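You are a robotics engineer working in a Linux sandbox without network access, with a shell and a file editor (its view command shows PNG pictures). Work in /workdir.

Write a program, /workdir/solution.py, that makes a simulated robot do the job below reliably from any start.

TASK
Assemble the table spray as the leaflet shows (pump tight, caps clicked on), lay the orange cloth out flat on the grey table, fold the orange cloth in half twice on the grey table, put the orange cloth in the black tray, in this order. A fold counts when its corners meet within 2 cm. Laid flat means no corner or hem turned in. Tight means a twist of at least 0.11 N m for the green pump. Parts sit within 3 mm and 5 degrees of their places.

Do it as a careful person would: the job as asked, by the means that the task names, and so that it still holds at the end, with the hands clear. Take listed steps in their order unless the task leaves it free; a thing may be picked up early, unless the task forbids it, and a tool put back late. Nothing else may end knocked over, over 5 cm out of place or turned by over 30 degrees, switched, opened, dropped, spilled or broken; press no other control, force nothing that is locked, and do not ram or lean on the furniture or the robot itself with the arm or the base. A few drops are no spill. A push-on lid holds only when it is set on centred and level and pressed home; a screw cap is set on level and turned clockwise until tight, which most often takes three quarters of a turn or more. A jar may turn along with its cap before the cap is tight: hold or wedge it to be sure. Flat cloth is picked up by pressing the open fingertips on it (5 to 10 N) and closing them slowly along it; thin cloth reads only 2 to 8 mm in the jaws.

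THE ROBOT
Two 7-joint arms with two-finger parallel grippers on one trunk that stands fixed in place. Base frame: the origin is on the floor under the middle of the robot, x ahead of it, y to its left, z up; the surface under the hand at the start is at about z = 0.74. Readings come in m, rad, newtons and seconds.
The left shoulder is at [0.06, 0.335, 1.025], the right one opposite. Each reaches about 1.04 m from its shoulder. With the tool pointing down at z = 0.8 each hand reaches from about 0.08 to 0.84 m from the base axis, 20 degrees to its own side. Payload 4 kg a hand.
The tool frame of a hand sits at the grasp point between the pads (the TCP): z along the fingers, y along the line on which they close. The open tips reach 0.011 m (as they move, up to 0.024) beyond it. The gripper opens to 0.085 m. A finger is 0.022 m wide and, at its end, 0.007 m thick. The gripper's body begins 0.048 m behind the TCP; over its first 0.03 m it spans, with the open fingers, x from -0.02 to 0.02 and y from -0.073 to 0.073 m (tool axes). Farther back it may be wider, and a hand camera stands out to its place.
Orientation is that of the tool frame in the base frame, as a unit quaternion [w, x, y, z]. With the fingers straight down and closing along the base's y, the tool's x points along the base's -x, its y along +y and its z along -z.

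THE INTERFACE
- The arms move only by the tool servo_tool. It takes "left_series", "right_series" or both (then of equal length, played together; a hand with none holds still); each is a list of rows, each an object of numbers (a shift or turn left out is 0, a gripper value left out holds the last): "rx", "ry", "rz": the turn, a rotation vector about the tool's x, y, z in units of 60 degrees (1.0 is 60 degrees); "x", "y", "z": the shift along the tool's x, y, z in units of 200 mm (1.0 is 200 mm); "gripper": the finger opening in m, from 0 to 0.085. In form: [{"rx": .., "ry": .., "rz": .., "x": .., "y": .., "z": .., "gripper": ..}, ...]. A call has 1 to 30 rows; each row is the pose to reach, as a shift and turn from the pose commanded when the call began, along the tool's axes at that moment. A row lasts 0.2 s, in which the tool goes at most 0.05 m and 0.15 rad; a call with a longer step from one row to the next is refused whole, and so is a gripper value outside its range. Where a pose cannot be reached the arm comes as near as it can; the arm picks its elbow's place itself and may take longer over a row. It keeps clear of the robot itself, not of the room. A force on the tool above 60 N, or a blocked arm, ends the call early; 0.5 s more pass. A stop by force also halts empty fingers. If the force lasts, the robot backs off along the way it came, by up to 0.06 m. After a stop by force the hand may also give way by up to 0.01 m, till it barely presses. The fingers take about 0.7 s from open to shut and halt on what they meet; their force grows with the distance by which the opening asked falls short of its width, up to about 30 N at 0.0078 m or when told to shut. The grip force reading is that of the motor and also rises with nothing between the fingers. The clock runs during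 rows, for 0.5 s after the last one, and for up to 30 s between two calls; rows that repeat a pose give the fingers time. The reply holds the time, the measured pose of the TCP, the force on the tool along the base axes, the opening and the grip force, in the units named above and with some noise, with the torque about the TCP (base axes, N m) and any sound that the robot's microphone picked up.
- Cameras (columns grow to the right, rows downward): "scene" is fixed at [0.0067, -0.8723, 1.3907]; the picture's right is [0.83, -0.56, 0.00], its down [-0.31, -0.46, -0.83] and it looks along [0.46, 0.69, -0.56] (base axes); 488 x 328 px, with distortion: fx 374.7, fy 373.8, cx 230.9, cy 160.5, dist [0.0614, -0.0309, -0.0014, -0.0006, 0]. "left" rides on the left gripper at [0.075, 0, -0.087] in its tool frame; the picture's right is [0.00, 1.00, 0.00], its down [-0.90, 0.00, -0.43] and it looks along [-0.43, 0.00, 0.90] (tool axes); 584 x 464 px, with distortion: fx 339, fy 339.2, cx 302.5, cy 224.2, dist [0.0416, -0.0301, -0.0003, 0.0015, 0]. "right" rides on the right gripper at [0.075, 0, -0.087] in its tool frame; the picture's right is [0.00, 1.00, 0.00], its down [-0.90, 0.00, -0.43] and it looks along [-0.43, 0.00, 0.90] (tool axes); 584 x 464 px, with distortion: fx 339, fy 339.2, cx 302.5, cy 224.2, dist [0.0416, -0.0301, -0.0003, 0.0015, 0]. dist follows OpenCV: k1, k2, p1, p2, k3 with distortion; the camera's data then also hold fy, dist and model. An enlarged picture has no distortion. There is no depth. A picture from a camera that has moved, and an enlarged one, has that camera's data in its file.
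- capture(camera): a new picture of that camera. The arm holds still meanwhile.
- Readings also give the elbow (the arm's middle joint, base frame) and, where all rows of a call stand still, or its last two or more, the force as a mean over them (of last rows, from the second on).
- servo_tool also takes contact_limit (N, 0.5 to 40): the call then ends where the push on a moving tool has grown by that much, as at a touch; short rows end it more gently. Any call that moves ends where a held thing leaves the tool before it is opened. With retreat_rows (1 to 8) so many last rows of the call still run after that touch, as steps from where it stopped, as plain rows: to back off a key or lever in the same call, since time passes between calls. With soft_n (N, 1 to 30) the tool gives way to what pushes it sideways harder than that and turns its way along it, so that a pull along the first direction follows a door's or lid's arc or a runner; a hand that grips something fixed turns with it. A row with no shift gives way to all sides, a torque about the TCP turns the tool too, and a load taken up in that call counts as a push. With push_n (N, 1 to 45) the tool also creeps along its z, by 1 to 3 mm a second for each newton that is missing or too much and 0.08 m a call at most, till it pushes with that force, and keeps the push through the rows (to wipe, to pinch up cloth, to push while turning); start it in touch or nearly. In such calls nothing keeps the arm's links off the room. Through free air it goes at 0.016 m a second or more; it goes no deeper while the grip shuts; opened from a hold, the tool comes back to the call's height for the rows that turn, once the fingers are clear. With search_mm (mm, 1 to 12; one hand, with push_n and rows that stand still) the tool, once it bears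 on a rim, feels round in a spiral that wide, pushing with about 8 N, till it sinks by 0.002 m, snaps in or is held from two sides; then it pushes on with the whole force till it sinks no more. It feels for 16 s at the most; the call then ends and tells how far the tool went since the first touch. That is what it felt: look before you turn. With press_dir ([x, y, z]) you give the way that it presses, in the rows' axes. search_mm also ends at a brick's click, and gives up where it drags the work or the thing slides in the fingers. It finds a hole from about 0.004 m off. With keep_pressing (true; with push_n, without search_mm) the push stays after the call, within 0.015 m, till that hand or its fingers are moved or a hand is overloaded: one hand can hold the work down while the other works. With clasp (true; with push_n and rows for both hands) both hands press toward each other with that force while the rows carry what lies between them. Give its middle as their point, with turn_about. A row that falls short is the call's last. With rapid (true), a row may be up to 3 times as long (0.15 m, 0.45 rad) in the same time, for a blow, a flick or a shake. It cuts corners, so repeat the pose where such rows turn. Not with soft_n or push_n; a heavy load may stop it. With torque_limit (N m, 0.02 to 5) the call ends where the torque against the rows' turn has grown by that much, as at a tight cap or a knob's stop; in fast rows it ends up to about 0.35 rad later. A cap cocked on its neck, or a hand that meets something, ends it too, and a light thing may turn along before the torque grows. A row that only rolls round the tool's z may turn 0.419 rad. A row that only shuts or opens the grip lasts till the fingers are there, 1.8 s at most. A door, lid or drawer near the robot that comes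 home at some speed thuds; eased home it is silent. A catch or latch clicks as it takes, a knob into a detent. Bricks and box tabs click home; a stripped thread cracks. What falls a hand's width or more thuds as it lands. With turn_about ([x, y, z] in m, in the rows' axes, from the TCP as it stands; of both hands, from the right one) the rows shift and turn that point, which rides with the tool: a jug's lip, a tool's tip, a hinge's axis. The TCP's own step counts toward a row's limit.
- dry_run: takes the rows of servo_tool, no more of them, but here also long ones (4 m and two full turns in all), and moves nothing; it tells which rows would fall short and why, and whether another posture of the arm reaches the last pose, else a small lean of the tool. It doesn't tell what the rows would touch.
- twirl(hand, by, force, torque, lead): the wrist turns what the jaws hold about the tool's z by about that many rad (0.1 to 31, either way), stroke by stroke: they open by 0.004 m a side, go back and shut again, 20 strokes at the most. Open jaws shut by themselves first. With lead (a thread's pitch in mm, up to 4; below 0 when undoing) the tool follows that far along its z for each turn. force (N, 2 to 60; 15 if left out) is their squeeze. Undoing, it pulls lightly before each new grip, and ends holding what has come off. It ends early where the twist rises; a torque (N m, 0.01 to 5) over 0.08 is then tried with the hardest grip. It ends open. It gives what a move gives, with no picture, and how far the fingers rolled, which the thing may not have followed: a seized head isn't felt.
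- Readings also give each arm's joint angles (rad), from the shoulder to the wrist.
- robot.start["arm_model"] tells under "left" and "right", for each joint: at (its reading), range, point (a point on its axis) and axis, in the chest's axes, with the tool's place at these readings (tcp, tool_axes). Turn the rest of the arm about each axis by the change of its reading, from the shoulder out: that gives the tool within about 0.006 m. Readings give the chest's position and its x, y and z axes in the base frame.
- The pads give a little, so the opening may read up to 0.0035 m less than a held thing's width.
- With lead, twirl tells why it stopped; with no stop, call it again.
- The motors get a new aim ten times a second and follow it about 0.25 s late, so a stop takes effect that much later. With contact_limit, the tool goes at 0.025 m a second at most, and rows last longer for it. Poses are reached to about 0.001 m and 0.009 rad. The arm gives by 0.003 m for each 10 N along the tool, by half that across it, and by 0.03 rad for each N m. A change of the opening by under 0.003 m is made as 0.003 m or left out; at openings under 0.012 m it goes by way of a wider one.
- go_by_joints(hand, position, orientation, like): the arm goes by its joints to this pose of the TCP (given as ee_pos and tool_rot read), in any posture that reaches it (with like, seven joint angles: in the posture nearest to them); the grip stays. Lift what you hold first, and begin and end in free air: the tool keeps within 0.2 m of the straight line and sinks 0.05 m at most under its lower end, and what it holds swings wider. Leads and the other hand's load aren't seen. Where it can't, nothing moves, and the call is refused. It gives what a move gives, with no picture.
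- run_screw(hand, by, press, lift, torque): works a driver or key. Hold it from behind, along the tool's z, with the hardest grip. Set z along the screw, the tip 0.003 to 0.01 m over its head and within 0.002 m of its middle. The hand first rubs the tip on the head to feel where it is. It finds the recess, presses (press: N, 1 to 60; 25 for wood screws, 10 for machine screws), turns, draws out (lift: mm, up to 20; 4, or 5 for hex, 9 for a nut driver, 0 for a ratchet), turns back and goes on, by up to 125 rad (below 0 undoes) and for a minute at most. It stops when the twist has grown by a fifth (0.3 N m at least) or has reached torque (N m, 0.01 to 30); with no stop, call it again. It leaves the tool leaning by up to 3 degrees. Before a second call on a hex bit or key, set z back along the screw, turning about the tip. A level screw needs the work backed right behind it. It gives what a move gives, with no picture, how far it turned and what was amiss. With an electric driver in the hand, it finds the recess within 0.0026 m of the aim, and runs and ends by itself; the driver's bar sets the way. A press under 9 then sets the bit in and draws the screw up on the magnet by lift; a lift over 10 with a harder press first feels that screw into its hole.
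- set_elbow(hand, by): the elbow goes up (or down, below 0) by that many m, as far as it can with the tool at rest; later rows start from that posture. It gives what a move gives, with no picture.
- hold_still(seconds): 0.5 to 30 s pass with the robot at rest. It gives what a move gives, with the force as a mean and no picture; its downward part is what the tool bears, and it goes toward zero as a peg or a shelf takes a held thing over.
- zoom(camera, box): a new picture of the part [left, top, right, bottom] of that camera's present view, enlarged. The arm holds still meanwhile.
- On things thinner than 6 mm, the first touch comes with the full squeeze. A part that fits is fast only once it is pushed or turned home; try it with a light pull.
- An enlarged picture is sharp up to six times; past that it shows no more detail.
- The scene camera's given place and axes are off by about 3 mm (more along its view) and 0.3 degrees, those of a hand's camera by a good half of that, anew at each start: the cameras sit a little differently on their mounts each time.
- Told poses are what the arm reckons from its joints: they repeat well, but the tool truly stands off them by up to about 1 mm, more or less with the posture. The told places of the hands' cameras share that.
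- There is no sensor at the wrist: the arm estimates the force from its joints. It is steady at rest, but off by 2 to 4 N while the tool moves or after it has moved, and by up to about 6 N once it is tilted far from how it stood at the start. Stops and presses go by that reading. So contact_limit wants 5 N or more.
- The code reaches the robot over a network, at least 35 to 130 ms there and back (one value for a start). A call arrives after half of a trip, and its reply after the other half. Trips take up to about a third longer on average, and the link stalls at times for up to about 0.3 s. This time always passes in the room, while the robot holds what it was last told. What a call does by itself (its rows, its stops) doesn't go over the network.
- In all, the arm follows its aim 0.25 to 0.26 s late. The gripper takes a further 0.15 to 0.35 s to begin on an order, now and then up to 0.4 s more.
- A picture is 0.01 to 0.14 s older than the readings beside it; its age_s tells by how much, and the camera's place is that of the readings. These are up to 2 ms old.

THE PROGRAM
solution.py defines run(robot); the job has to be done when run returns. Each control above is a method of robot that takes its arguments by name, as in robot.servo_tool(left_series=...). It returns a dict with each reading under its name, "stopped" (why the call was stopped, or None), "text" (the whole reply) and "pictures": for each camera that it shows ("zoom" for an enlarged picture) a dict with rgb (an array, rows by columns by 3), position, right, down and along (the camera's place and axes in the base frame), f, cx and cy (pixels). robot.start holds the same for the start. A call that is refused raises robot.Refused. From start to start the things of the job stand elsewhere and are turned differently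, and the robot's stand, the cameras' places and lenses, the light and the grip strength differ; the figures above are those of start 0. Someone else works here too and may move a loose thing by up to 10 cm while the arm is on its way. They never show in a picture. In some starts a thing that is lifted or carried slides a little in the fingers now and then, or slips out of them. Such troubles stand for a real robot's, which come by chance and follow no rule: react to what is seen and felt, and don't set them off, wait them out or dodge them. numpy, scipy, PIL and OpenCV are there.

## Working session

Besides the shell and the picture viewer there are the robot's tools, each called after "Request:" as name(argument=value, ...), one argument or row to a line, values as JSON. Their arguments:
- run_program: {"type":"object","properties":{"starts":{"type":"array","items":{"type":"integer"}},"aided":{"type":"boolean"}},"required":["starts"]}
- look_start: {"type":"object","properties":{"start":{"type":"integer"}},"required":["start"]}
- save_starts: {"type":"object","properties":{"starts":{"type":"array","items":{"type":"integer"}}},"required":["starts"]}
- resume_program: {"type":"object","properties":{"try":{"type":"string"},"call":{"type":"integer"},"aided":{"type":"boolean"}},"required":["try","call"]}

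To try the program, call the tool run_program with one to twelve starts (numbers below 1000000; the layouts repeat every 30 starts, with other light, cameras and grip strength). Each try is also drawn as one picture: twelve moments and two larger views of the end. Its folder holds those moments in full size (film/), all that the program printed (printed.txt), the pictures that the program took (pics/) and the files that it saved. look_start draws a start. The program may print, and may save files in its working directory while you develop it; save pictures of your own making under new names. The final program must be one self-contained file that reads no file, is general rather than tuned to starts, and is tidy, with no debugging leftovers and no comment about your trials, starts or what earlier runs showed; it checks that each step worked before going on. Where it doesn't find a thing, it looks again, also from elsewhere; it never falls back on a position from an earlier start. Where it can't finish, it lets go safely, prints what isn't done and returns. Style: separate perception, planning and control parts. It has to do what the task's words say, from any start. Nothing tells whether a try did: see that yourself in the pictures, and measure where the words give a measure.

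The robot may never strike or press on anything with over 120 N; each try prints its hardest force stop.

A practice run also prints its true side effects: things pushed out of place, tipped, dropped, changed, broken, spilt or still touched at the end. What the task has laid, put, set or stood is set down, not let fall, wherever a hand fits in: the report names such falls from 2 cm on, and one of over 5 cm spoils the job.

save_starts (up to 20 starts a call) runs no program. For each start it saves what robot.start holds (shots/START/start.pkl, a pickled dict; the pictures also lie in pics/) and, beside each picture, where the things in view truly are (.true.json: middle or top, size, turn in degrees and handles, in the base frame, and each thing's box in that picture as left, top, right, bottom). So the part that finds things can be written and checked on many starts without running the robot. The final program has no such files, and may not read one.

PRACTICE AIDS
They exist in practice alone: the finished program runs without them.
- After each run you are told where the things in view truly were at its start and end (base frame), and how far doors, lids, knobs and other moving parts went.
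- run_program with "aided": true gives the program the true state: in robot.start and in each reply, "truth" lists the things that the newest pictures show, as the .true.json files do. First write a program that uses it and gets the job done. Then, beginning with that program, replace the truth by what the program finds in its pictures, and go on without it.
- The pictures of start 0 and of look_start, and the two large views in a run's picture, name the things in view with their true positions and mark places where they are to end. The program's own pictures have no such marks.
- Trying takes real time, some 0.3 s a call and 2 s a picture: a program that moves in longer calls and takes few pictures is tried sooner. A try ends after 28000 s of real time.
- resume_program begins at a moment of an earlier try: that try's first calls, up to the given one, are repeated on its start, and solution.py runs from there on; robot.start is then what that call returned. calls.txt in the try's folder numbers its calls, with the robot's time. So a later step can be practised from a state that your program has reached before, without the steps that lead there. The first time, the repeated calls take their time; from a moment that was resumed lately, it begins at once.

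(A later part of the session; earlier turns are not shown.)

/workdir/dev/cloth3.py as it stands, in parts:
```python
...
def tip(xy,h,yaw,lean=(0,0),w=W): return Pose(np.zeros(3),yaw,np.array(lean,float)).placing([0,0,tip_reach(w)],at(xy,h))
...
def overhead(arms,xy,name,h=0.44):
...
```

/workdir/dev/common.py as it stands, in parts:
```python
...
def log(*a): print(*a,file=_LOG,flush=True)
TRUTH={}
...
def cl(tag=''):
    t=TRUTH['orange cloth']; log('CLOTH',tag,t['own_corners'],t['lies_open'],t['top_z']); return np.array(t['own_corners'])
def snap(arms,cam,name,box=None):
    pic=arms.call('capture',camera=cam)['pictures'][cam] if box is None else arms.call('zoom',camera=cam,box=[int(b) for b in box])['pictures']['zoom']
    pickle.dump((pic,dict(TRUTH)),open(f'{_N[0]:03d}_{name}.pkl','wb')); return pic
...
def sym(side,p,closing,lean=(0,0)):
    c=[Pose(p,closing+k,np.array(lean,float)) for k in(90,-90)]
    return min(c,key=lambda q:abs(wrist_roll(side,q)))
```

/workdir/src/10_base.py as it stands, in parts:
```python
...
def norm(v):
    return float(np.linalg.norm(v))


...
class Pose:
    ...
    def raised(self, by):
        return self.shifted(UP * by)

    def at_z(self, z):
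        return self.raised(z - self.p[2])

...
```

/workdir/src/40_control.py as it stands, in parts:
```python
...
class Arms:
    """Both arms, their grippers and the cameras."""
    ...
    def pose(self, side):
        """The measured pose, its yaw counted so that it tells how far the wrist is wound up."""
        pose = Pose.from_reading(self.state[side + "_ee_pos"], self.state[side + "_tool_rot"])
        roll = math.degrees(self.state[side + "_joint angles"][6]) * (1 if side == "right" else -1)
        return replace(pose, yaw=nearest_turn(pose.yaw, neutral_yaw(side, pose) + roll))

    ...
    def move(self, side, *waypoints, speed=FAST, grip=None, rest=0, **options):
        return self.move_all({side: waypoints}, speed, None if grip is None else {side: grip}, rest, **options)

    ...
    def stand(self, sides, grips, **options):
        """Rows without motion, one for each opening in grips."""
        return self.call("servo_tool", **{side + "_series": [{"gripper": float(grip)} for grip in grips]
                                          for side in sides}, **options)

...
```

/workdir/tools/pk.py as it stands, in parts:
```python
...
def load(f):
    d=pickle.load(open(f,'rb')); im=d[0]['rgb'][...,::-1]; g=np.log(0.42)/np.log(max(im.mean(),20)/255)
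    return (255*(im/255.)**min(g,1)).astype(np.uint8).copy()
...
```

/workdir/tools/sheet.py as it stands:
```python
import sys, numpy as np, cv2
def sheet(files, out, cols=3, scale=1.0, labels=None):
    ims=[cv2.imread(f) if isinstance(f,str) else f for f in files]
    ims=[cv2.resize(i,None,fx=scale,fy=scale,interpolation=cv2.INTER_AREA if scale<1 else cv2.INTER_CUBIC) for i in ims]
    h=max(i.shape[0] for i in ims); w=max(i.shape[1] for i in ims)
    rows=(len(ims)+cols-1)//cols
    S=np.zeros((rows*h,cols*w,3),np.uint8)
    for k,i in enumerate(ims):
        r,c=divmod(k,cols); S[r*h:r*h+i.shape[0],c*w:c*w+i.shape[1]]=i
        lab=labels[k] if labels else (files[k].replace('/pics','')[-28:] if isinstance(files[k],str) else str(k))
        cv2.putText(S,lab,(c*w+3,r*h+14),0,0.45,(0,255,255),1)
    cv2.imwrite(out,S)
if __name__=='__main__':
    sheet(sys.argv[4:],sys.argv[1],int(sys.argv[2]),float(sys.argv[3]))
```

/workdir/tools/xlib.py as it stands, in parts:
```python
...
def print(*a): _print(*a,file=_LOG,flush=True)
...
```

```bash
cd /workdir && cat dev/common.py && cat dev/cloth3.py && cat tools/build.sh && ls dev tools runs
```

```text
import pickle, time
_LOG=open('log.txt','w')
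def log(*a): print(*a,file=_LOG,flush=True)
TRUTH={}
np.set_printoptions(precision=4,suppress=True,linewidth=200)
def start_id(robot):
    p=np.array(robot.start['left_ee_pos']+robot.start['right_ee_pos'])
    return int(np.argmin(np.abs(np.array(STARTS)-p).sum(1)))
_call=Arms.call
_N=[0]
def _logged(self,control,**kw):
    rep=_call(self,control,**kw); _N[0]+=1
    for t in rep.get('truth') or []: TRUTH[t['name']]=t
    if control not in('capture','zoom'):
        sides=[s for s in SIDES if s+'_series' in kw or kw.get('hand')==s]
        opt={k:v for k,v in kw.items() if not k.endswith('series')}
        s=''.join(f" {h[0].upper()} {rep[h+'_ee_pos']} y{self.pose(h).yaw:.0f} l{np.round(self.pose(h).lean)} F{rep[h+'_wrist_force']} o{rep[h+'_opening']} g{rep[h+'_finger_force']:.0f}" for h in sides)
        extra={k:v for k,v in rep.items() if not k.startswith(('left_','right_','chest','left joints','right joints')) and k not in('text','truth','pictures','time_s','stopped') and not k.startswith('stopped in')}
        log(f"  [{_N[0]}] {rep['time_s']} {control[:5]} {opt or ''}{s} {(rep['stopped'] or '').replace('the force on the tool changed by as much as was asked','TOUCH').replace('stopped in row','r').split('; the commanded pose now')[0][:160]} {extra or ''}")
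    return rep
Arms.call=_logged
def cl(tag=''):
    t=TRUTH['orange cloth']; log('CLOTH',tag,t['own_corners'],t['lies_open'],t['top_z']); return np.array(t['own_corners'])
def snap(arms,cam,name,box=None):
    pic=arms.call('capture',camera=cam)['pictures'][cam] if box is None else arms.call('zoom',camera=cam,box=[int(b) for b in box])['pictures']['zoom']
    pickle.dump((pic,dict(TRUTH)),open(f'{_N[0]:03d}_{name}.pkl','wb')); return pic
def tipshot(arms,side,name,w=70):
    return snap(arms,side,name,[302-w,275-w*0.9,302+w,275+w*0.7])
def sym(side,p,closing,lean=(0,0)):
    c=[Pose(p,closing+k,np.array(lean,float)) for k in(90,-90)]
    return min(c,key=lambda q:abs(wrist_roll(side,q)))
W=0.036
def true_solids():
    S=[]
    for n,t in TRUTH.items():
        if n=='leaflet': S.append(Block(np.array(t['centre'][:2]),t['yaw']+90,(0.0965,0.21),0.265,0.52))
        elif n=='cloth tray': S.append(Block(np.array(t['top'][:2]),t['yaw'],(0.11,0.11),0.03))
        elif n in('white mister bottle','pump stand','green pump','blue cover'): S.append(Post(np.array(t['centre'][:2]),t['size'][0]*(0.68 if n=='pump stand' else 0.5),t['foot_top_z'][1]-TABLE_Z))
    return S
def tip(xy,h,yaw,lean=(0,0),w=W): return Pose(np.zeros(3),yaw,np.array(lean,float)).placing([0,0,tip_reach(w)],at(xy,h))
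def park(side): return Pose(np.array([0.33,0.47 if side=='left' else -0.47,1.02]),180.)
def overhead(arms,xy,name,h=0.44):
    side='right' if xy[1]<0.02 else 'left'; other='left' if side=='right' else 'right'
    opts=[]
    for yaw in (90,135,180,225,270):
      for back in (0,0.05,0.1):
        q=Pose(np.zeros(3),yaw,-heading(yaw)*12+[back*110,0]).placing(CAMERA_AT,at(xy-[back,0],h)); opts.append((fitness(side,[q],0.085,[])-back*0.1-abs(yaw-180)*1e-5,q))
    q=best(opts)[1]
    arms.move_all({side:[arms.pose(side).at_z(0.95),q],other:[arms.pose(other).at_z(0.95),park(other)]},grips={side:0.085})
    snap(arms,side,name); return cl(name)
def pinch_all(arms,Q,f=6,w=W):
    arms.move_all({s:[arms.pose(s).at_z(max(0.95,arms.pose(s).p[2])),q.at_z(0.93),q.raised(0.04)] for s,q in Q.items()},grips={s:w for s in Q})
    arms.move_all({s:[q.raised(0.005)] for s,q in Q.items()},speed=0.012)
    arms.stand(list(Q),[w]*6,push_n=f)
    arms.stand(list(Q),list(np.linspace(w,0,5)[1:])+[0],push_n=f)
    arms.move_all({s:[q.raised(0.012)] for s,q in Q.items()},speed=0.006,grips={s:0 for s in Q}); log('held',[arms.opening(s) for s in Q])
    return min(arms.opening(s) for s in Q)>0.0007
def tension(arms):
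    t=unit(arms.pose('left').p-arms.pose('right').p); return float((arms.force('right')-arms.force('left'))@t)/2
def do_lay(arms,G,yc,edge,xfar,w=W):
    """G: two (xy, inward, tangent toward the other)"""
    S=true_solids(); opts=[]
    for order in ((0,1),(1,0)):
        R={}
        for s,i in zip(SIDES,order):
            xy,n,t=G[i]; sg=1 if s=='left' else -1
            turn=nearest_turn(-90*sg-bearing(t),0); o=[]
            for yaw in (bearing(n)+90,bearing(n)-90):
                for k in (0,15,-15):
                    q=tip(xy,0,yaw,k*left_of(n)); e=tip([edge+0.1,yc+sg*0.14],0.3,yaw+turn)
                    ok=abs(wrist_roll(s,e)-wrist_roll(s,q)-turn)<120
                    o.append((fitness(s,[q,e],W,S)-abs(k)*2e-4-(not ok),(q,yaw+turn)))
            R[s]=best(o)
        rot=abs(nearest_turn(bearing(G[order[0]][0]-G[order[1]][0]),90)-90)
        opts.append((min(R['left'][0],R['right'][0],pair_gap({s:[R[s][1][0]] for s in SIDES},W))-rot*1e-4,R))
    sc,R=best(opts); log('plan',sc)
    if not pinch_all(arms,{s:R[s][1][0] for s in SIDES},w=w):
        arms.stand(SIDES,[0.04]); return
    P={s:arms.pose(s) for s in SIDES}; d=P['left'].p[:2]-P['right'].p[:2]; span=min(norm(d),0.25)-0.015; mid=(P['left'].p[:2]+P['right'].p[:2])/2
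    def Q(s,c,h,sp,ang=90,lean=0,yaw=None): return tip(np.array(c)+heading(ang)*sp/2*(1 if s=='left' else -1),h,R[s][1][1] if yaw is None else yaw,(lean,0),0)
    x0=max(edge,0.25); a0=nearest_turn(bearing(d),90)
    def route(s):
        y0=P[s].yaw; y1=y0+nearest_turn(R[s][1][1]-y0,0); out=[]
        for k,h in ((0,0.08),(0.33,0.2),(0.66,0.29),(1,0.35)): out.append(Q(s,mid+k*(np.array([x0+0.06,yc])-mid),h,span,a0+k*(90-a0),0,y0+k*(y1-y0)))
        return out
    arms.move_all({s:route(s) for s in SIDES},speed=0.03)
    for k in range(3):
        arms.move_all({s:[Q(s,[x0+0.06,yc],0.35,0.30)] for s in SIDES},speed=0.004,contact_limit=5); span=norm(arms.pose('left').p-arms.pose('right').p); log('span',span,tension(arms))
        if tension(arms)>1.5 or span>0.295: break
    cl('stretch'); span-=0.003
    arms.move_all({s:[Q(s,[x0,yc],0.31,span)] for s in SIDES},speed=0.02,rest=2); snap(arms,'scene','hang')
    arms.move_all({s:[Q(s,[x0+0.03,yc],0.26,span),Q(s,[xfar-0.13,yc],0.09,span,lean=0),Q(s,[xfar-0.06,yc],0.02,span),Q(s,[xfar-0.03,yc],0.006,span)] for s in SIDES},speed=0.02); cl('laid')
    arms.stand(SIDES,[0.03]); arms.move_all({s:[arms.pose(s).raised(0.06)] for s in SIDES},speed=0.02)
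def corner_grasp(a,b,body,gap=0.003,side=0.012):
    t=unit(b-a); n=left_of(t); n=n if n@(body-a)>0 else -n
    return a+t*side+n*(W/2-gap),n,t
def do_fold(arms,src,dst,lean_end,short,gap=0.003,tilt=0,hk=0.36,name='f',side=0.012,drop=0.008):
    S=true_solids(); body=(dst[0]+dst[1])/2; opts=[]
    for order in ((0,1),(1,0)):
        R={}
        for s,i in zip(SIDES,order):
            xy,n,t=corner_grasp(src[i],src[1-i],body,gap,side); t2=unit(dst[1-i]-dst[i]); n2=left_of(t2); n2=n2 if n2@n>0 else -n2
            end=dst[i]+t2*side-n2*short; X=norm(end-xy); o=[]
            for yaw in (bearing(n)+90,bearing(n)-90):
                rt=[tip(xy,0,yaw,tilt*t)]
                for a in np.linspace(0,np.pi,9)[1:]:
                    k=(1-np.cos(a))/2; k=0.5*k+0.5*a/np.pi
                    rt.append(tip(xy+k*(end-xy),hk*X*np.sin(a)+k*(drop+0.02*np.sin(np.radians(lean_end))),yaw+k*nearest_turn(bearing(n2)-bearing(n),0),tilt*t-n2*lean_end*k,0))
                o.append((fitness(s,rt,W,S),rt))
            R[s]=o
        for a in R['left']:
            for b in R['right']: 
                rt={'left':a[1],'right':b[1]}; opts.append((min(a[0],b[0],pair_gap(rt,W)),rt))
    sc,rt=best(opts); log('foldplan',sc)
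    pinch_all(arms,{s:rt[s][0] for s in SIDES}); cl('pinched')
    arms.move_all({s:rt[s][1:] for s in SIDES},speed=0.018,rest=1); cl('over'); snap(arms,'left',name+'over')
    arms.stand(SIDES,[0.024]); arms.move_all({s:[arms.pose(s).shifted(-0.03*arms.pose(s).axes[:,2]),arms.pose(s).shifted(-0.03*arms.pose(s).axes[:,2]).raised(0.06)] for s in SIDES},speed=0.015)
def run(robot):
    arms=Arms(robot); sid=start_id(robot)
    for t in robot.start['truth']: TRUTH[t['name']]=t
    edge=TRUTH['grey table']['top'][0]-0.34; tr=TRUTH['cloth tray']; a=np.radians(tr['yaw']%90)
    yc=tr['top'][1]+0.11*(np.cos(a)+np.sin(a))+0.175
    c=np.array(TRUTH['orange cloth']['centre'])[:2]; C=overhead(arms,c,'heap')[:,:2]
    G=[]
    for i,j in ((3,2),(2,3)):
        n=unit(c-C[i]); t=left_of(n); t=t if t@(C[j]-C[i])>0 else -t; G.append((C[i]+n*0.02,n,t))
    do_lay(arms,G,yc,edge,edge+0.34,0.044); c=np.array([edge+0.19,yc])
    for k in range(3):
        C=overhead(arms,c,f'lay{k}')[:,:2]
        L=[norm(C[i]-C[(i+1)%4]) for i in range(4)]; log('sides',np.array(L))
        if min(L)>0.287 and TRUTH['orange cloth']['lies_open']>0.96 or k==2: break
        i=int(np.argmax(np.array(L)+[0.01,0,0,0])); a,b=C[i],C[(i+1)%4]
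        do_lay(arms,[corner_grasp(a,b,C.mean(0)),corner_grasp(b,a,C.mean(0))],yc,edge,edge+0.34)
    V={2:(0,0.025,0.003,0.003),5:(30,0.025,0.003,0.003),8:(30,0.025,-0.004,-0.004),9:(0,0.02,0.008,0.008),22:(30,0.02,0.008,0.008),24:(45,0.025,0.003,0.003)}[sid]
    o=np.argsort(C[:,0]); near=sorted(o[:2],key=lambda i:C[i,1]); far=sorted(o[2:],key=lambda i:C[i,1])
    do_fold(arms,C[far],C[near],V[0],V[1],V[2],name='f1')
    C=overhead(arms,c-[0.07,0],'fold1',0.36)[:,:2]; log('ERR1',C[far]-C[near])
    n=unit((C[near[0]]-C[near[1]])); x=left_of(n); x=x if x[0]>0 else -x
    A=[(C[near[k]]+C[far[k]])/2 for k in (0,1)]
    do_fold(arms,[A[1],A[1]+x*0.135],[A[0],A[0]+x*0.135],V[0],V[1],V[3],tilt=12,name='f2',drop=0.014)
    C=overhead(arms,c-[0.07,0.07],'fold2',0.3); log('ERR2',C-C[near[0]])
#!/bin/bash
# build.sh [dev files...]: src only if none
cd /workdir
if [ $# -eq 0 ]; then cat src/*.py > solution.py; else cat src/*.py dev/starts.py dev/common.py "$@" > solution.py; fi
python3 -m py_compile solution.py && date
dev:
cloth1.py
cloth2.py
cloth3.py
common.py
starts.py

runs:
003_start0
004_start1
004_start8
005_start0
005_start7
006_start16
006_start2
006_start22
006_start4
007_start2
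008_start2
008_start22
008_start24
008_start5
008_start8
008_start9

tools:
build.sh
c0.py
c1.py
c2.py
e1.py
pk.py
sheet.py
xlib.py
```

View /workdir/start0/pics/000_scene.png

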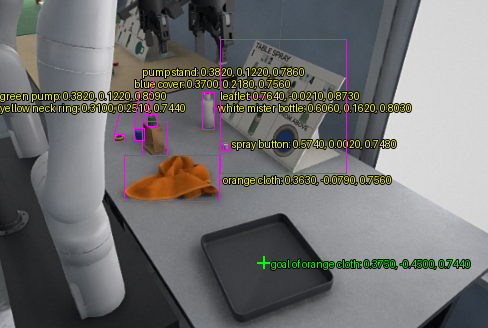

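```bash
cd /workdir && cat tools/xlib.py tools/pk.py && python3 -c "
import json;print(json.dumps(json.load(open('shots/0/pics/000_scene.true.json')),separators=(',',':'))[:3500])"; ls shots/0 shots/0/pics runs/008_start2; cat runs/008_start2/log.txt | cut -c1-260 | head -70
```

```text
import numpy as np, cv2, pickle, time
from scipy.spatial.transform import Rotation as Rot, Slerp
def quat2R(q): return Rot.from_quat([q[1],q[2],q[3],q[0]]).as_matrix()
def R2quat(R):
    q=Rot.from_matrix(R).as_quat(); return [float(q[3]),float(q[0]),float(q[1]),float(q[2])]
DOWN=np.diag([-1.,1,-1])
def Rz(a): return Rot.from_euler('z',a,degrees=True).as_matrix()
def Ry(a): return Rot.from_euler('y',a,degrees=True).as_matrix()
def Rx(a): return Rot.from_euler('x',a,degrees=True).as_matrix()
def down(yaw=0,pitch=0): return Rz(yaw)@Ry(-pitch)@DOWN
class X:
    def __init__(s,robot):
        s.r=robot; s.st=robot.start; s.n=0
        s.truth={}
        s.upd(robot.start)
    def upd(s,rep):
        s.st={**s.st,**rep}
        tr=rep.get('truth')
        if tr:
            for t in (tr['things'] if isinstance(tr,dict) else tr): s.truth[t['name']]=t
        return rep
    def pose(s,h): return np.array(s.st[h+'_ee_pos']),quat2R(s.st[h+'_tool_rot'])
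    def rows(s,h,poses,grip=None):
        p0,R0=s.pose(h); out=[]
        for k,(p,R) in enumerate(poses):
            d=R0.T@(p-p0)/0.2; w=Rot.from_matrix(R0.T@R).as_rotvec()/(np.pi/3)
            r=dict(x=d[0],y=d[1],z=d[2],rx=w[0],ry=w[1],rz=w[2])
            if grip is not None: r['gripper']=grip
            out.append({a:float(b) for a,b in r.items()})
        return out
    def path(s,h,p,R,step=0.045,astep=0.14,n=None):
        p0,R0=s.pose(h); p=np.array(p,float)
        if R is None: R=R0
        w=Rot.from_matrix(R0.T@R).as_rotvec()
        if n is None: n=max(1,int(np.ceil(max(np.linalg.norm(p-p0)/step,np.linalg.norm(w)/astep))))
        return [(p0+(p-p0)*k/n,R0@Rot.from_rotvec(w*k/n).as_matrix()) for k in range(1,n+1)]
    def move(s,h,p,R=None,grip=None,step=0.045,astep=0.14,hold=0,**kw):
        if R is None: R=s.pose(h)[1]
        while True:
            P=s.path(h,p,R,step,astep); P+=[P[-1]]*hold
            rep=s.upd(s.r.servo_tool(**{h+'_series':s.rows(h,P[:30],grip)},**kw))
            if len(P)<=30 or rep['stopped']: break
        q,Q=s.pose(h)
        print(f"move {h} -> {np.round(p,4)} err {np.round((q-p)*1000,1)} ang {np.degrees(np.linalg.norm(Rot.from_matrix(Q.T@R).as_rotvec())):.1f} F {rep[h+'_wrist_force']} open {rep[h+'_opening']} stop {rep['stopped']} t {rep['time_s']}")
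        return rep
    def grip(s,h,g,n=1):
        rep=s.upd(s.r.servo_tool(**{h+'_series':[{'gripper':g}]*n}))
        print('grip',h,g,rep[h+'_opening'],rep[h+'_finger_force'],rep['stopped']); return rep
    def cap(s,c,name=None):
        rep=s.upd(s.r.capture(camera=c)); pic=rep['pictures'][c]
        if name: pickle.dump((pic,rep.get('truth')),open(name+'.pkl','wb'))
        return pic
    def zoom(s,c,box,name=None):
        rep=s.upd(s.r.zoom(camera=c,box=[int(b) for b in box])); pic=rep['pictures']['zoom']
        if name: pickle.dump((pic,rep.get('truth')),open(name+'.pkl','wb'))
        return pic
def project(pic,P):
    P=np.atleast_2d(P)-pic['position']; z=P@pic['along']; x=P@pic['right']/z; y=P@pic['down']/z
    if pic.get('dist') is not None:
        k1,k2,p1,p2,k3=pic['dist']; r2=x*x+y*y; g=1+k1*r2+k2*r2**2+k3*r2**3
        x,y=x*g+2*p1*x*y+p2*(r2+2*x*x),y*g+p1*(r2+2*y*y)+2*p2*x*y
    return np.c_[pic['f']*x+pic['cx'],pic.get('fy',pic['f'])*y+pic['cy']]
CAMP=np.array([0.075,0,-0.087]); CAMA=np.array([-0.4318,0,0.902])
def view_pose(target,R,dist): return np.array(target)-R@(CAMP+CAMA*dist)
TZ=0.74
def tip(w): return 0.0111-0.0433+np.sqrt(0.05715**2-(w/2-0.0052)**2)
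def cl(x,rep=None):
    t=x.truth['orange cloth']; print('   cloth',t['own_corners'],t['lies_open'],t['top_z']); return np.array(t['own_corners'])
def pinch(x,h,xy,yaw,w=0.035,f=7,n=6):
    R=down(yaw)
    x.move(h,[xy[0],xy[1],TZ+0.09],R,grip=w)
    x.move(h,[xy[0],xy[1],TZ+tip(w)+0.008],R,step=0.025)
    x.move(h,[xy[0],xy[1],TZ+tip(w)-0.006],R,step=0.004,contact_limit=5)
    rep=x.upd(x.r.servo_tool(**{h+'_series':[{'gripper':w}]*3+[{'gripper':float(w*(1-k/n))} for k in range(1,n+1)]+[{'gripper':0}]*3},push_n=f))
    print('pinch',rep[h+'_ee_pos'],rep[h+'_wrist_force'],rep[h+'_opening'],rep[h+'_finger_force'],rep['stopped'],rep['time_s'])
    return rep
def look(x,h,c,dist=0.3,yaw=0,pitch=0,w=0):
    R=down(yaw,pitch); x.move(h,view_pose(c,R,dist),R); pic=x.cap(h)
    if w:
        uv=project(pic,c)[0]; x.zoom(h,[uv[0]-w,uv[1]-w,uv[0]+w,uv[1]+w])
    return pic
_LOG=open('log.txt','w')
_print=print
def print(*a): _print(*a,file=_LOG,flush=True)
def side(az,tilt,cam_up=True):
    """tool z at azimuth az, tilted down by tilt; closing axis level"""
    z=np.array([np.cos(np.radians(az))*np.cos(np.radians(tilt)),np.sin(np.radians(az))*np.cos(np.radians(tilt)),-np.sin(np.radians(tilt))])
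    y=np.cross([0,0,1.],z); y/=np.linalg.norm(y)
    if cam_up: y=-y
    return np.c_[np.cross(y,z),y,z]
def joints(x,h,p,R,like=None):
    kw={} if like is None else dict(like=list(like))
    try: rep=x.upd(x.r.go_by_joints(hand=h,position=[float(v) for v in p],orientation=R2quat(R),**kw)); print('joints',h,rep[h+'_ee_pos'],rep[h+'_joint angles'],rep[h+'_elbow'],rep['stopped'],rep['time_s']); return True
    except x.r.Refused as e: print('refused',e); return False
def exact(x,h,p,R,n=3):
    for k in range(n):
        x.move(h,p,R,hold=1)
        q,Q=x.pose(h)
        if np.linalg.norm(q-p)<0.0003: break
def note(rep):
    keep=[l for l in rep['text'].split('\n') if not any(k in l for k in('joint','elbow','chest','truth','tool_rot'))]
    print('   |',' | '.join(keep))
import sys,glob,pickle,os; sys.path.insert(0,'/workdir/tools')
from sheet import sheet
import numpy as np
def load(f):
    d=pickle.load(open(f,'rb')); im=d[0]['rgb'][...,::-1]; g=np.log(0.42)/np.log(max(im.mean(),20)/255)
    return (255*(im/255.)**min(g,1)).astype(np.uint8).copy()
if __name__=='__main__':
    fs=sys.argv[4:]
    sheet([load(f) for f in fs],sys.argv[1],int(sys.argv[2]),float(sys.argv[3]),[f.split('start')[-1][:-4] for f in fs])
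{"time_s":0.0,"things":[{"name":"white mister bottle","centre":[0.606,0.162,0.803],"size":[0.042,0.042,0.127],"yaw":129.0,"tilt":0,"foot_top_z":[0.74,0.867],"box":[202,92,214,129]},{"name":"yellow neck ring","centre":[0.31,0.251,0.744],"size":[0.032,0.032,0.009],"yaw":-175.0,"tilt":0,"foot_top_z":[0.74,0.749],"box":[114,134,124,141]},{"name":"green pump","centre":[0.382,0.122,0.809],"size":[0.029,0.029,0.118],"yaw":-86.0,"tilt":0,"foot_top_z":[0.75,0.868],"box":[147,114,157,126]},{"name":"spray button","centre":[0.574,0.002,0.748],"size":[0.016,0.016,0.017],"yaw":-99.0,"tilt":0,"foot_top_z":[0.74,0.757],"box":[223,143,228,150]},{"name":"blue cover","centre":[0.37,0.218,0.756],"size":[0.029,0.029,0.033],"yaw":-163.0,"tilt":0,"foot_top_z":[0.74,0.773],"box":[134,128,144,140]},{"name":"orange cloth","centre":[0.363,-0.079,0.756],"corners":[[0.216,-0.059,0.75],[0.425,-0.191,0.753],[0.446,-0.025,0.745],[0.396,0.018,0.75]],"top_z":0.787,"own_corners":[[0.446,-0.025,0.745],[0.416,-0.119,0.743],[0.431,-0.186,0.744],[0.214,-0.052,0.76]],"lies_open":0.33,"box":[124,155,219,201]},{"name":"grey table","top":[0.53,-0.11,0.74],"size":[1.2,0.68],"yaw":-90.0},{"name":"cloth tray","top":[0.375,-0.45,0.744],"size":[0.214,0.214],"yaw":-102.0},{"name":"pump stand","centre":[0.382,0.122,0.786],"size":[0.06,0.056,0.092],"yaw":-86.0,"tilt":0,"foot_top_z":[0.74,0.832],"box":[142,121,167,155]},{"name":"leaflet","centre":[0.764,-0.021,0.873],"size":[0.42,0.193,0.265],"yaw":-92.0,"tilt":0,"foot_top_z":[0.74,1.005],"box":[220,39,346,173]}]}
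runs/008_start2:
002_heap.pkl
011_hang.pkl
016_lay0.pkl
023_f1over.pkl
027_fold1.pkl
034_f2over.pkl
038_fold2.pkl
calls.txt
film
film.png
log.txt
pics
printed.txt
solution.py

shots/0:
pics
start.pkl

shots/0/pics:
000_left.json
000_left.png
000_left.true.json
000_right.json
000_right.png
000_right.true.json
000_scene.json
000_scene.png
000_scene.true.json
  [1] 6.4 servo  L [0.3298, 0.4695, 1.0198] y180 l[ 0. -0.] F[-2.0, 1.2, 0.8] o0.0851 g0 R [0.3811, -0.051, 1.0801] y180 l[12.  0.] F[-0.2, 1.2, 0.8] o0.0851 g0  
CLOTH heap [[0.527, -0.01, 0.745], [0.484, -0.1, 0.743], [0.485, -0.17, 0.741], [0.278, -0.02, 0.741]] 0.32 0.787
plan 0.024535445803970296
  [3] 11.6 servo  L [0.297, -0.0234, 0.8028] y79 l[-0.  0.] F[-1.6, -1.0, 0.4] o0.0445 g0 R [0.4777, -0.1526, 0.8032] y202 l[ 0. -0.] F[-1.8, -0.7, 1.3] o0.0439 g0  
  [4] 12.9 servo  L [0.2973, -0.0232, 0.768] y79 l[-0. -0.] F[-1.4, 0.4, 0.1] o0.0445 g0 R [0.4783, -0.1509, 0.7686] y202 l[0. 0.] F[-1.2, -0.9, 2.1] o0.0439 g0  
  [5] 14.7 servo {'push_n': 6} L [0.2984, -0.0236, 0.7632] y79 l[ 0. -0.] F[-1.3, 1.3, 6.2] o0.0448 g1 R [0.4778, -0.1509, 0.765] y202 l[0. 0.] F[-1.1, -0.9, 6.1] o0.0439 g1  
  [6] 23.0 servo {'push_n': 6} L [0.299, -0.0241, 0.7659] y79 l[ 0. -0.] F[0.2, -0.4, 5.7] o0.0032 g12 R [0.4774, -0.1503, 0.7672] y202 l[-0.  0.] F[-3.2, 0.5, 6.0] o0.0023 g9  
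  [7] 24.0 servo  L [0.2962, -0.0233, 0.7719] y79 l[-0. -0.] F[0.4, -0.1, 0.2] o0.0032 g12 R [0.4775, -0.1528, 0.7738] y202 l[-0. -0.] F[-2.5, 0.8, 1.4] o0.0023 g9  
held [0.0032, 0.0023]
  [8] 28.4 servo  L [0.3109, 0.0619, 1.1155] y90 l[-0.  0.] F[-1.6, -0.2, -0.8] o0.0032 g12 R [0.3086, -0.1437, 1.1142] y90 l[ 0. -0.] F[0.1, -0.3, -0.3] o0.002 g8  
  [9] 30.5 servo {'contact_limit': 5} L [0.3105, 0.0819, 1.1155] y90 l[-0. -0.] F[-3.1, -3.3, -0.7] o0.0032 g12 R [0.3085, -0.1648, 1.1141] y90 l[0. 0.] F[1.7, 2.4, 0.5] o0.002 g8 r 8 (right hand): TOUCH 
span 0.24671207915300783 2.872721118613941
CLOTH stretch [[0.343, 0.124, 0.845], [0.303, -0.153, 0.809], [0.303, -0.205, 1.074], [0.31, 0.083, 1.091]] 0.07 1.111
  [10] 32.2 servo  L [0.2505, 0.0814, 1.0736] y90 l[-0. -0.] F[-1.3, -1.3, 1.2] o0.0032 g11 R [0.2509, -0.1634, 1.0746] y90 l[-0. -0.] F[0.1, 2.4, 1.5] o0.002 g8  
  [12] 37.5 servo  L [0.5525, 0.0807, 0.781] y90 l[1. 1.] F[-1.5, -2.1, 14.8] o0.0032 g12 R [0.5503, -0.1632, 0.7711] y90 l[ 0. -0.] F[-0.9, 1.5, 1.2] o0.002 g8  
CLOTH laid [[0.307, 0.134, 0.741], [0.273, -0.157, 0.752], [0.536, -0.204, 0.741], [0.552, 0.082, 0.756]] 0.92 0.777
  [13] 40.5 servo  L [0.5526, 0.0793, 0.7842] y90 l[1. 2.] F[-1.9, 1.0, 3.3] o0.0304 g0 R [0.5502, -0.1636, 0.7712] y90 l[0. 0.] F[-0.6, -0.9, 0.4] o0.0304 g0  
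  [14] 41.9 servo  L [0.5525, 0.0846, 0.8324] y90 l[0. 0.] F[-2.5, 1.0, -0.6] o0.0304 g0 R [0.5502, -0.1636, 0.8312] y90 l[0. 0.] F[0.6, 0.3, 1.3] o0.0301 g0  
  [15] 45.8 servo  L [0.3306, 0.4719, 1.0195] y180 l[-0. -0.] F[-0.8, 1.2, -0.3] o0.0304 g0 R [0.3753, -0.0401, 1.0791] y180 l[12. -0.] F[-0.3, 1.4, 0.5] o0.0851 g0  
CLOTH lay0 [[0.308, 0.134, 0.741], [0.274, -0.157, 0.752], [0.561, -0.194, 0.741], [0.596, 0.093, 0.754]] 1.0 0.754
sides [0.293  0.2894 0.2891 0.2909]
foldplan 0.0008962269503817429
  [17] 50.6 servo  L [0.5809, 0.0821, 0.803] y263 l[0. 0.] F[-1.6, 0.7, 1.6] o0.0364 g0 R [0.548, -0.179, 0.8033] y263 l[-0. -0.] F[-1.1, -0.6, 1.6] o0.0364 g0  
  [18] 51.8 servo  L [0.579, 0.0836, 0.7676] y263 l[-0. -0.] F[-0.4, 0.9, -0.4] o0.0364 g0 R [0.5476, -0.1807, 0.7684] y263 l[-0.  0.] F[-1.5, -1.0, 1.6] o0.0364 g0  
  [19] 53.6 servo {'push_n': 6} L [0.579, 0.0835, 0.7648] y263 l[-0. -0.] F[-2.5, 2.8, 6.7] o0.0367 g1 R [0.5479, -0.1804, 0.7646] y263 l[-0.  0.] F[-0.5, -1.3, 5.3] o0.0367 g0  
  [20] 56.7 servo {'push_n': 6} L [0.5786, 0.0829, 0.7667] y263 l[ 0. -0.] F[-2.7, 1.1, 6.1] o0.0029 g37 R [0.5468, -0.1801, 0.7659] y263 l[-0.  0.] F[-1.5, -1.4, 5.6] o0.0029 g42  
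  [21] 57.7 servo  L [0.5795, 0.0835, 0.7717] y263 l[-0.  0.] F[-1.8, 0.7, -1.1] o0.0029 g37 R [0.5482, -0.1808, 0.7731] y263 l[-0. -0.] F[-0.3, 0.4, 0.9] o0.0029 g41  
held [0.0029, 0.0029]
CLOTH pinched [[0.323, 0.134, 0.741], [0.292, -0.159, 0.752], [0.548, -0.19, 0.751], [0.593, 0.095, 0.742]] 0.94 0.76
  [22] 63.1 servo  L [0.3312, 0.119, 0.7734] y263 l[-0.  0.] F[-1.4, 0.7, -0.5] o0.0029 g37 R [0.2999, -0.1473, 0.7723] y263 l[-0. -0.] F[0.5, -0.1, 2.2] o0.0029 g40  
CLOTH over [[0.316, 0.134, 0.741], [0.283, -0.16, 0.745], [0.3, -0.156, 0.75], [0.345, 0.131, 0.746]] 0.47 0.76
  [24] 64.5 servo  L [0.3312, 0.1191, 0.7735] y263 l[-0.  0.] F[-1.2, 1.3, -1.1] o0.0239 g0 R [0.3, -0.1473, 0.7724] y263 l[-0. -0.] F[0.3, -0.4, 2.3] o0.0239 g0  
  [25] 66.7 servo  L [0.3316, 0.1187, 0.8633] y263 l[0. 0.] F[-0.5, -0.6, 0.2] o0.0239 g0 R [0.2999, -0.1471, 0.8631] y263 l[ 0. -0.] F[-1.8, -0.5, 1.2] o0.0239 g0  
  [26] 70.4 servo  L [0.3296, 0.4702, 1.0209] y180 l[0. 0.] F[-1.5, -1.9, 0.9] o0.0239 g0 R [0.3042, -0.0419, 0.9983] y180 l[12. -0.] F[0.1, -0.2, 0.9] o0.0851 g0  
CLOTH fold1 [[0.317, 0.134, 0.741], [0.284, -0.16, 0.746], [0.257, -0.152, 0.75], [0.292, 0.139, 0.741]] 0.54 0.758
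ERR1 [[-0.027  0.008]
 [-0.025  0.005]]
foldplan -0.0016433125398969432
  [28] 77.5 servo  L [0.3106, 0.1202, 0.8029] y-6 l[12. -1.] F[-1.4, -0.9, -0.2] o0.036 g0 R [0.4312, 0.1088, 0.8045] y174 l[-12.   1.] F[0.5, -0.5, 1.0] o0.036 g0  
  [29] 78.8 servo  L [0.31, 0.1211, 0.7677] y-6 l[12. -1.] F[-0.7, -0.2, -0.5] o0.036 g0 R [0.4301, 0.1063, 0.7679] y173 l[-12.   1.] F[-1.0, -1.5, 3.9] o0.0364 g0  
  [30] 80.6 servo {'push_n': 6} L [0.3107, 0.1207, 0.7662] y-6 l[12. -2.] F[-2.4, -0.1, 4.9] o0.036 g1 R [0.43, 0.1063, 0.7674] y173 l[-12.   1.] F[-1.7, -1.7, 6.1] o0.0364 g1  
  [31] 83.9 servo {'push_n': 6} L [0.3114, 0.1204, 0.768] y-6 l[12. -2.] F[-0.4, -0.4, 5.4] o0.0032 g43 R [0.4301, 0.1064, 0.7684] y173 l[-12.   1.] F[-2.5, -2.3, 6.6] o0.0032 g29  
  [32] 84.9 servo  L [0.3089, 0.1213, 0.7724] y-6 l[12. -1.] F[-0.9, -0.6, 0.9] o0.0029 g42 R [0.4288, 0.1077, 0.7722] y174 l[-12.   1.] F[-1.8, -0.3, 1.6] o0.0032 g29  
held [0.0029, 0.0032]
CLOTH pinched [[0.315, 0.12, 0.745], [0.294, -0.15, 0.746], [0.265, -0.14, 0.748], [0.289, 0.128, 0.751]] 0.51 0.761
  [33] 90.3 servo  L [0.2812, -0.1322, 0.7779] y-6 l[13. -1.] F[0.5, 0.9, 3.3] o0.0029 g43 R [0.4007, -0.1461, 0.7781] y174 l[-12.   2.] F[-0.5, -0.3, 3.5] o0.0032 g30  
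CLOTH over [[0.288, -0.133, 0.75], [0.293, -0.151, 0.742], [0.265, -0.142, 0.741], [0.262, -0.126, 0.756]] 0.26 0.767
  [35] 91.5 servo  L [0.2802, -0.1316, 0.7763] y-6 l[12. -1.] F[-1.2, 1.2, 0.7] o0.0239 g0 R [0.4006, -0.1463, 0.7779] y174 l[-12.   2.] F[0.2, -0.5, 1.9] o0.0245 g0  
  [36] 93.4 servo  L [0.2738, -0.1314, 0.8664] y-6 l[12. -1.] F[-0.1, 0.5, -0.4] o0.0239 g0 R [0.407, -0.1466, 0.8672] y174 l[-12.   2.] F[-1.3, -0.2, 0.4] o0.0245 g0  
  [37] 99.4 servo  L [0.332, 0.4716, 1.0175] y180 l[-0. -0.] F[-1.0, -0.3, 1.1] o0.0239 g0 R [0.3046, -0.1103, 0.9393] y180 l[12. -0.] F[-0.5, 0.7, 2.2] o0.0851 g0  
CLOTH fold2 [[0.289, -0.151, 0.756], [0.293, -0.151, 0.742], [0.264, -0.141, 0.741], [0.262, -0.167, 0.746]] 0.3 0.767
ERR2 [[-0.004  0.     0.014]
 [ 0.     0.     0.   ]
 [-0.029  0.01  -0.001]
 [-0.031 -0.016  0.004]]
```

```bash
cd /workdir && grep -E "CLOTH (stretch|laid|lay)|span|\[(9|10|11|12|13)\]" runs/008_start5/log.txt | cut -c1-230 | head -16; echo; grep -nE "reach|joint|end" runs/008_start9/log.txt | cut -c1-520 | head -5; python3 - <<'E'
import pickle
d=pickle.load(open('/workdir/shots/0/start.pkl','rb'))
for j in d['arm_model']['left']['joints'] if 'joints' in d['arm_model']['left'] else d['arm_model']['left'].items(): print(j)
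print(d['arm_model']['left'].keys())
E
```

```text
  [9] 35.7 servo {'contact_limit': 5} L [0.3089, 0.1727, 1.115] y90 l[-0. -0.] F[-2.5, -2.4, 3.2] o0.0032 g7 R [0.31, -0.1006, 1.1146] y90 l[-0.  0.] F[-0.2, 3.6, -2.0] o0.0032 g12 r 13 (left hand): TOUCH 
span 0.27330250639172704 2.9915386097050036
CLOTH stretch [[0.334, 0.186, 0.828], [0.32, -0.095, 0.828], [0.31, -0.1, 1.095], [0.298, 0.176, 1.086]] 0.1 1.106
  [10] 37.5 servo  L [0.251, 0.172, 1.0744] y90 l[0. 0.] F[-0.2, -1.9, 2.3] o0.0032 g7 R [0.2503, -0.0996, 1.075] y90 l[ 0. -0.] F[0.0, 1.9, -1.2] o0.0032 g12  
  [12] 42.4 servo  L [0.4996, 0.1712, 0.7695] y90 l[-0. -0.] F[-0.8, -3.6, 3.5] o0.0032 g7 R [0.4985, -0.1007, 0.7699] y90 l[-0. -0.] F[-0.5, 3.5, -1.2] o0.0032 g12  
CLOTH laid [[0.288, 0.196, 0.741], [0.282, -0.096, 0.746], [0.498, -0.1, 0.751], [0.485, 0.17, 0.751]] 0.73 0.769
  [13] 43.8 servo  L [0.499, 0.172, 0.7697] y90 l[ 0. -0.] F[-1.9, -0.5, 2.3] o0.03 g0 R [0.4994, -0.1016, 0.7701] y90 l[-0. -0.] F[0.5, 0.7, -1.6] o0.03 g0  
CLOTH lay0 [[0.288, 0.196, 0.741], [0.282, -0.096, 0.746], [0.522, -0.11, 0.75], [0.536, 0.18, 0.741]] 0.83 0.766
span 0.27050073937052377 2.303801466310917
CLOTH stretch [[0.31, 0.18, 1.086], [0.31, -0.111, 1.095], [0.317, -0.123, 0.833], [0.306, 0.169, 0.821]] 0.09 1.102
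CLOTH laid [[0.5, 0.178, 0.743], [0.5, -0.11, 0.751], [0.279, -0.123, 0.741], [0.289, 0.17, 0.741]] 0.83 0.758
CLOTH lay1 [[0.522, 0.179, 0.754], [0.536, -0.112, 0.742], [0.279, -0.123, 0.741], [0.289, 0.17, 0.741]] 0.91 0.754
span 0.2783000179662229 2.7493171060192454
CLOTH stretch [[0.319, 0.184, 1.084], [0.311, -0.115, 1.097], [0.312, -0.112, 0.83], [0.313, 0.184, 0.83]] 0.07 1.109
CLOTH laid [[0.509, 0.184, 0.741], [0.501, -0.114, 0.752], [0.278, -0.112, 0.741], [0.284, 0.183, 0.741]] 0.85 0.764
CLOTH lay2 [[0.532, 0.182, 0.744], [0.532, -0.112, 0.741], [0.278, -0.112, 0.741], [0.284, 0.183, 0.741]] 0.92 0.757

23:  [17] 46.8 servo  L [0.5045, -0.2219, 0.9934] y209 l[-0. -7.] F[-1.5, 0.6, -1.0] o0.0359 g0 R [0.4263, -0.5615, 0.9636] y212 l[-0. -0.] F[-0.6, 1.0, 0.9] o0.0363 g0  {'left hand out of reach, approached as far as the arm can': 'row 10 (row 10: joint 4 at its end (1 is at the shoulder); short by 0.039 m and 0.07 rad)'}
24:  [18] 47.5 servo  L [0.5062, -0.2242, 0.9889] y210 l[-0. -7.] F[-3.0, 1.9, -0.3] o0.0359 g0 R [0.4288, -0.5637, 0.9564] y213 l[-0. -0.] F[0.5, 0.7, 2.3] o0.0363 g0  {'left hand out of reach, approached as far as the arm can': 'row 1 (row 1: joint 4 at its end (1 is at the shoulder); short by 0.007 m and 0.017 rad)'}
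27:  [21] 52.7 servo  L [0.5114, -0.2367, 0.959] y211 l[-0. -8.] F[-2.0, 0.5, 1.2] o0.0 g25 R [0.4328, -0.5674, 0.9338] y215 l[-0.  0.] F[-0.8, -0.8, 2.6] o0.0 g25  {'left hand out of reach, approached as far as the arm can': 'row 4 (row 4: joint 4 at its end (1 is at the shoulder); short by 0.007 m and 0.017 rad)'}
28:  [22] 54.0 servo  L [0.5129, -0.2376, 0.9563] y212 l[-1. -8.] F[-1.6, 1.5, 1.8] o0.0 g25 R [0.4461, -0.5802, 0.8891] y223 l[ 0. -0.] F[0.6, -0.4, 3.4] o0.0 g26  {'left hand out of reach, approached as far as the arm can': 'row 1 (row 1: joint 4 at its end (1 is at the shoulder); short by 0.047 m and 0.14 rad)'}
35:  [26] 63.8 servo  L [0.5054, -0.222, 0.9928] y209 l[-0. -7.] F[-2.7, 1.0, 1.1] o0.0367 g0 R [0.4269, -0.5612, 0.9621] y213 l[ 0. -0.] F[-0.3, 1.7, 2.1] o0.0359 g0  {'left hand out of reach, approached as far as the arm can': 'row 10 (row 10: joint 4 at its end (1 is at the shoulder); short by 0.038 m and 0.07 rad)'}
('at', [-0.01833, 0.33266, -0.65572, 1.49784, 0.20473, 1.37951, 2.49146])
('range', [[-3.05433, 3.05433], [-2.19911, 2.19911], [-3.05433, 3.05433], [0.03491, 2.53073], [-3.05433, 3.05433], [-2.04204, 2.04204], [-3.05433, 3.05433]])
('point', [[0.06, 0.33, -0.1284], [0.0599, 0.3354, 0.0], [0.1285, 0.343, 0.1988], [0.1936, 0.3391, 0.399], [0.353, 0.2102, 0.3608], [0.4357, 0.1472, 0.3407], [0.4358, 0.147, 0.1733]])
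('axis', [[0.0, 0.0, -1.0], [-0.0182, 0.9998, 0.0], [0.3265, 0.006, 0.9452], [0.5617, 0.803, -0.1991], [0.7819, -0.5939, -0.1892], [0.6049, 0.7963, 0.0005], [0.001, -0.0001, -1.0]])
('slides', [False, False, False, False, False, False, False])
('tcp', [0.4359, 0.147, 0.0312])
('tool_axes', [[-1.0, -0.0004, -0.001], [-0.0004, 1.0, -0.0001], [0.001, -0.0001, -1.0]])
dict_keys(['at', 'range', 'point', 'axis', 'slides', 'tcp', 'tool_axes'])
```

```bash
cd /workdir && head -20 runs/008_start9/log.txt | cut -c1-250 | grep -E "CLOTH|span|\[(9|10|11|12|13)\]|held"; cat > tools/layouts.py <<'E'
import json,glob,numpy as np
def things(i):
    T={}
    for f in glob.glob(f'/workdir/shots/{i}/pics/*.true.json'):
        for t in json.load(open(f))['things']: T[t['name']]=t
    return T
if __name__=='__main__':
  for i in range(30):
    T=things(i); e=T['grey table']['top'][0]-0.34; ty=T['grey table']['top'][1]
    s=f"{i:2d} e{e:.2f} ty{ty:+.2f}"
    L=T.get('leaflet')
    if L:
        a=np.radians(L['yaw']+90); n=np.array([np.cos(a),np.sin(a)]); t=np.array([-n[1],n[0]]); c=np.array(L['centre'][:2])-n*0.0965
        p,q=c-t*0.21,c+t*0.21; s+=f" foot({p[0]:.2f},{p[1]:+.2f})-({q[0]:.2f},{q[1]:+.2f})"
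    for n,k in(('cloth tray','T'),('pump stand','S'),('white mister bottle','B'),('orange cloth','C')):
        t=T.get(n)
        if t: c=t.get('top') or t['centre']; s+=f" {k}({c[0]:.2f},{c[1]:+.2f}"+(f",{t['yaw']%90:.0f})" if k=='T' else ')')
    print(s)
E
python3 tools/layouts.py
```

```text
CLOTH heap [[0.462, 0.117, 0.746], [0.421, 0.019, 0.741], [0.447, -0.006, 0.775], [0.223, 0.048, 0.747]] 0.36 0.784
held [0.0031, 0.0031]
  [9] 28.0 servo {'contact_limit': 5} L [0.3094, 0.2051, 1.1151] y90 l[ 0. -0.] F[-1.1, -3.1, 0.7] o0.0031 g30 R [0.3096, -0.094, 1.1141] y90 l[0. 0.] F[0.4, 3.1, 1.4] o0.0031 g20  
span 0.2991017385439276 3.1006506498918123
CLOTH stretch [[0.347, 0.027, 0.964], [0.286, -0.121, 1.031], [0.293, 0.029, 0.903], [0.308, 0.206, 1.098]] 0.2 1.105
  [10] 29.8 servo  L [0.2502, 0.2037, 1.0752] y90 l[-0.  0.] F[-2.6, -1.8, -0.8] o0.0031 g31 R [0.2503, -0.0927, 1.0752] y90 l[-0.  0.] F[0.7, 3.2, 0.8] o0.0031 g21  
  [12] 34.5 servo  L [0.499, 0.2028, 0.7703] y90 l[-0. -0.] F[-2.4, -2.0, 1.0] o0.0031 g31 R [0.499, -0.0937, 0.7728] y90 l[-0. -0.] F[-2.3, 1.9, 5.6] o0.0031 g20  
CLOTH laid [[0.407, 0.028, 0.741], [0.433, -0.113, 0.743], [0.326, 0.022, 0.751], [0.498, 0.203, 0.754]] 0.46 0.784
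  [13] 35.7 servo  L [0.4998, 0.204, 0.7698] y90 l[-0. -0.] F[-2.2, -0.4, 0.5] o0.03 g0 R [0.5, -0.0949, 0.7709] y90 l[ 0. -0.] F[-1.6, 1.1, 3.5] o0.03 g0  
CLOTH lay0 [[0.65, -0.43, 0.006], [0.484, -0.631, 0.004], [0.293, -0.583, 0.004], [0.526, -0.535, 0.001]] 0.58 0.025
 0 e0.19 ty-0.11 foot(0.66,-0.23)-(0.67,+0.19) T(0.38,-0.45,78) S(0.38,+0.12) B(0.61,+0.16) C(0.36,-0.08)
 1 e0.29 ty-0.01 foot(0.76,-0.05)-(0.75,+0.37) T(0.56,-0.31,22) S(0.68,+0.23) B(0.49,+0.31) C(0.56,-0.04)
 2 e0.24 ty-0.01 foot(0.64,-0.06)-(0.71,+0.35) T(0.47,-0.36,71) S(0.47,+0.23) B(0.55,+0.14) C(0.44,-0.05)
 3 e0.19 ty-0.06 foot(0.64,-0.23)-(0.65,+0.19) T(0.36,-0.36,53) S(0.51,+0.28) B(0.37,+0.28) C(0.43,-0.04)
 4 e0.29 ty-0.11 T(0.49,-0.40,74) S(0.69,+0.09) B(0.51,+0.05) C(0.53,-0.12)
 5 e0.19 ty+0.09 T(0.44,-0.28,70) S(0.49,+0.42) B(0.33,+0.28) C(0.36,+0.05)
 6 e0.19 ty+0.04 T(0.38,-0.27,74) S(0.38,+0.26) B(0.59,+0.31) C(0.41,+0.09)
 7 e0.24 ty+0.09 T(0.41,-0.23,77) S(0.58,+0.41) B(0.44,+0.20) C(0.46,+0.06)
 8 e0.34 ty-0.11 T(0.61,-0.48,76) S(0.66,+0.19) B(0.55,+0.06) C(0.57,-0.15)
 9 e0.19 ty+0.09 T(0.44,-0.27,54) S(0.34,+0.33) B(0.43,+0.43) C(0.37,+0.05)
10 e0.24 ty-0.06 T(0.55,-0.38,55) S(0.49,+0.29) B(0.31,+0.22) C(0.45,-0.09)
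11 e0.24 ty+0.09 T(0.39,-0.24,12) S(0.55,+0.38) B(0.30,+0.21) C(0.48,+0.09)
12 e0.34 ty+0.09 T(0.54,-0.26,5) S(0.71,+0.40) B(0.48,+0.35) C(0.53,+0.13)
13 e0.19 ty+0.04 foot(0.63,-0.10)-(0.60,+0.32) T(0.33,-0.28,82) S(0.35,+0.34) B(0.42,+0.26) C(0.41,+0.01)
14 e0.29 ty-0.01 foot(0.75,-0.27)-(0.62,+0.13) T(0.47,-0.30,88) S(0.68,+0.25) B(0.56,+0.24) C(0.56,-0.04)
15 e0.24 ty+0.04 foot(0.70,-0.00)-(0.71,+0.42) T(0.53,-0.30,32) S(0.40,+0.36) B(0.59,+0.24) C(0.51,-0.00)
16 e0.24 ty+0.04 foot(0.63,-0.22)-(0.65,+0.20) T(0.45,-0.26,7) S(0.47,+0.38) B(0.34,+0.28) C(0.48,+0.00)
17 e0.34 ty-0.01 T(0.62,-0.30,15) S(0.64,+0.22) B(0.41,+0.29) C(0.53,-0.03)
18 e0.24 ty-0.06 foot(0.66,-0.13)-(0.64,+0.29) T(0.51,-0.43,81) S(0.50,+0.17) B(0.59,+0.06) C(0.46,-0.09)Traceback (most recent call last):
  File "/workdir/tools/layouts.py", line 9, in <module>
    T=things(i); e=T['grey table']['top'][0]-0.34; ty=T['grey table']['top'][1]
                   ~^^^^^^^^^^^^^^
KeyError: 'grey table'
```

```bash
cd /workdir && python3 - <<'E'
s=open('dev/cloth3.py').read()
head=s[:s.index('def run(robot):')]
open('dev/clothlib.py','w').write(head)
E
cat > dev/tray1.py <<'E'
def spread(tag):
    C=cl(tag); log('  SPREAD',tag,np.round((C-C[1])[:,:2]*1000).astype(int).tolist(), 'max',round(max(norm((a-b)[:2]) for a in C for b in C),4))
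def taco(arms,xy,ang,w,goal,turn=0,f=7):
    q=sym('right',np.zeros(3),ang); q=tip(xy,0,q.yaw,w=w)
    arms.move('right',arms.pose('right').at_z(0.9),q.at_z(0.88),q.raised(0.04),grip=w)
    arms.move('right',q.raised(0.012),speed=0.012)
    arms.stand(['right'],[w]*8,push_n=f)
    arms.stand(['right'],list(np.linspace(w,0,9)[1:])+[0],push_n=f); spread('closed')
    p=arms.pose('right')
    arms.move('right',p.raised(0.03),p.raised(0.09),speed=0.01); spread('lifted'); snap(arms,'scene','lift')
    g=tip(goal,0.004,p.yaw+turn,w=0)
    arms.move('right',g.raised(0.09),speed=0.02); 
    arms.move('right',g.raised(0.003),speed=0.01); spread('down')
    arms.stand(['right'],[0]*3+list(np.linspace(0,w,9)[1:]),push_n=4); spread('opened')
    arms.move('right',arms.pose('right').raised(0.06),speed=0.015); spread('clear')
def run(robot):
    arms=Arms(robot)
    for t in robot.start['truth']: TRUTH[t['name']]=t
    snap(arms,'scene','s0'); spread('start')
    K=np.array(TRUTH['orange cloth']['corners'])[:,:2]; log(K); c=K.mean(0)
    tr=np.array(TRUTH['cloth tray']['top'][:2])
    taco(arms,c,83,0.06,tr)
    overhead(arms,tr,'tray',0.3); spread('end'); snap(arms,'scene','end')
E
tools/build.sh dev/clothlib.py dev/tray1.py
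```

```text
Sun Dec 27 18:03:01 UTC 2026
```

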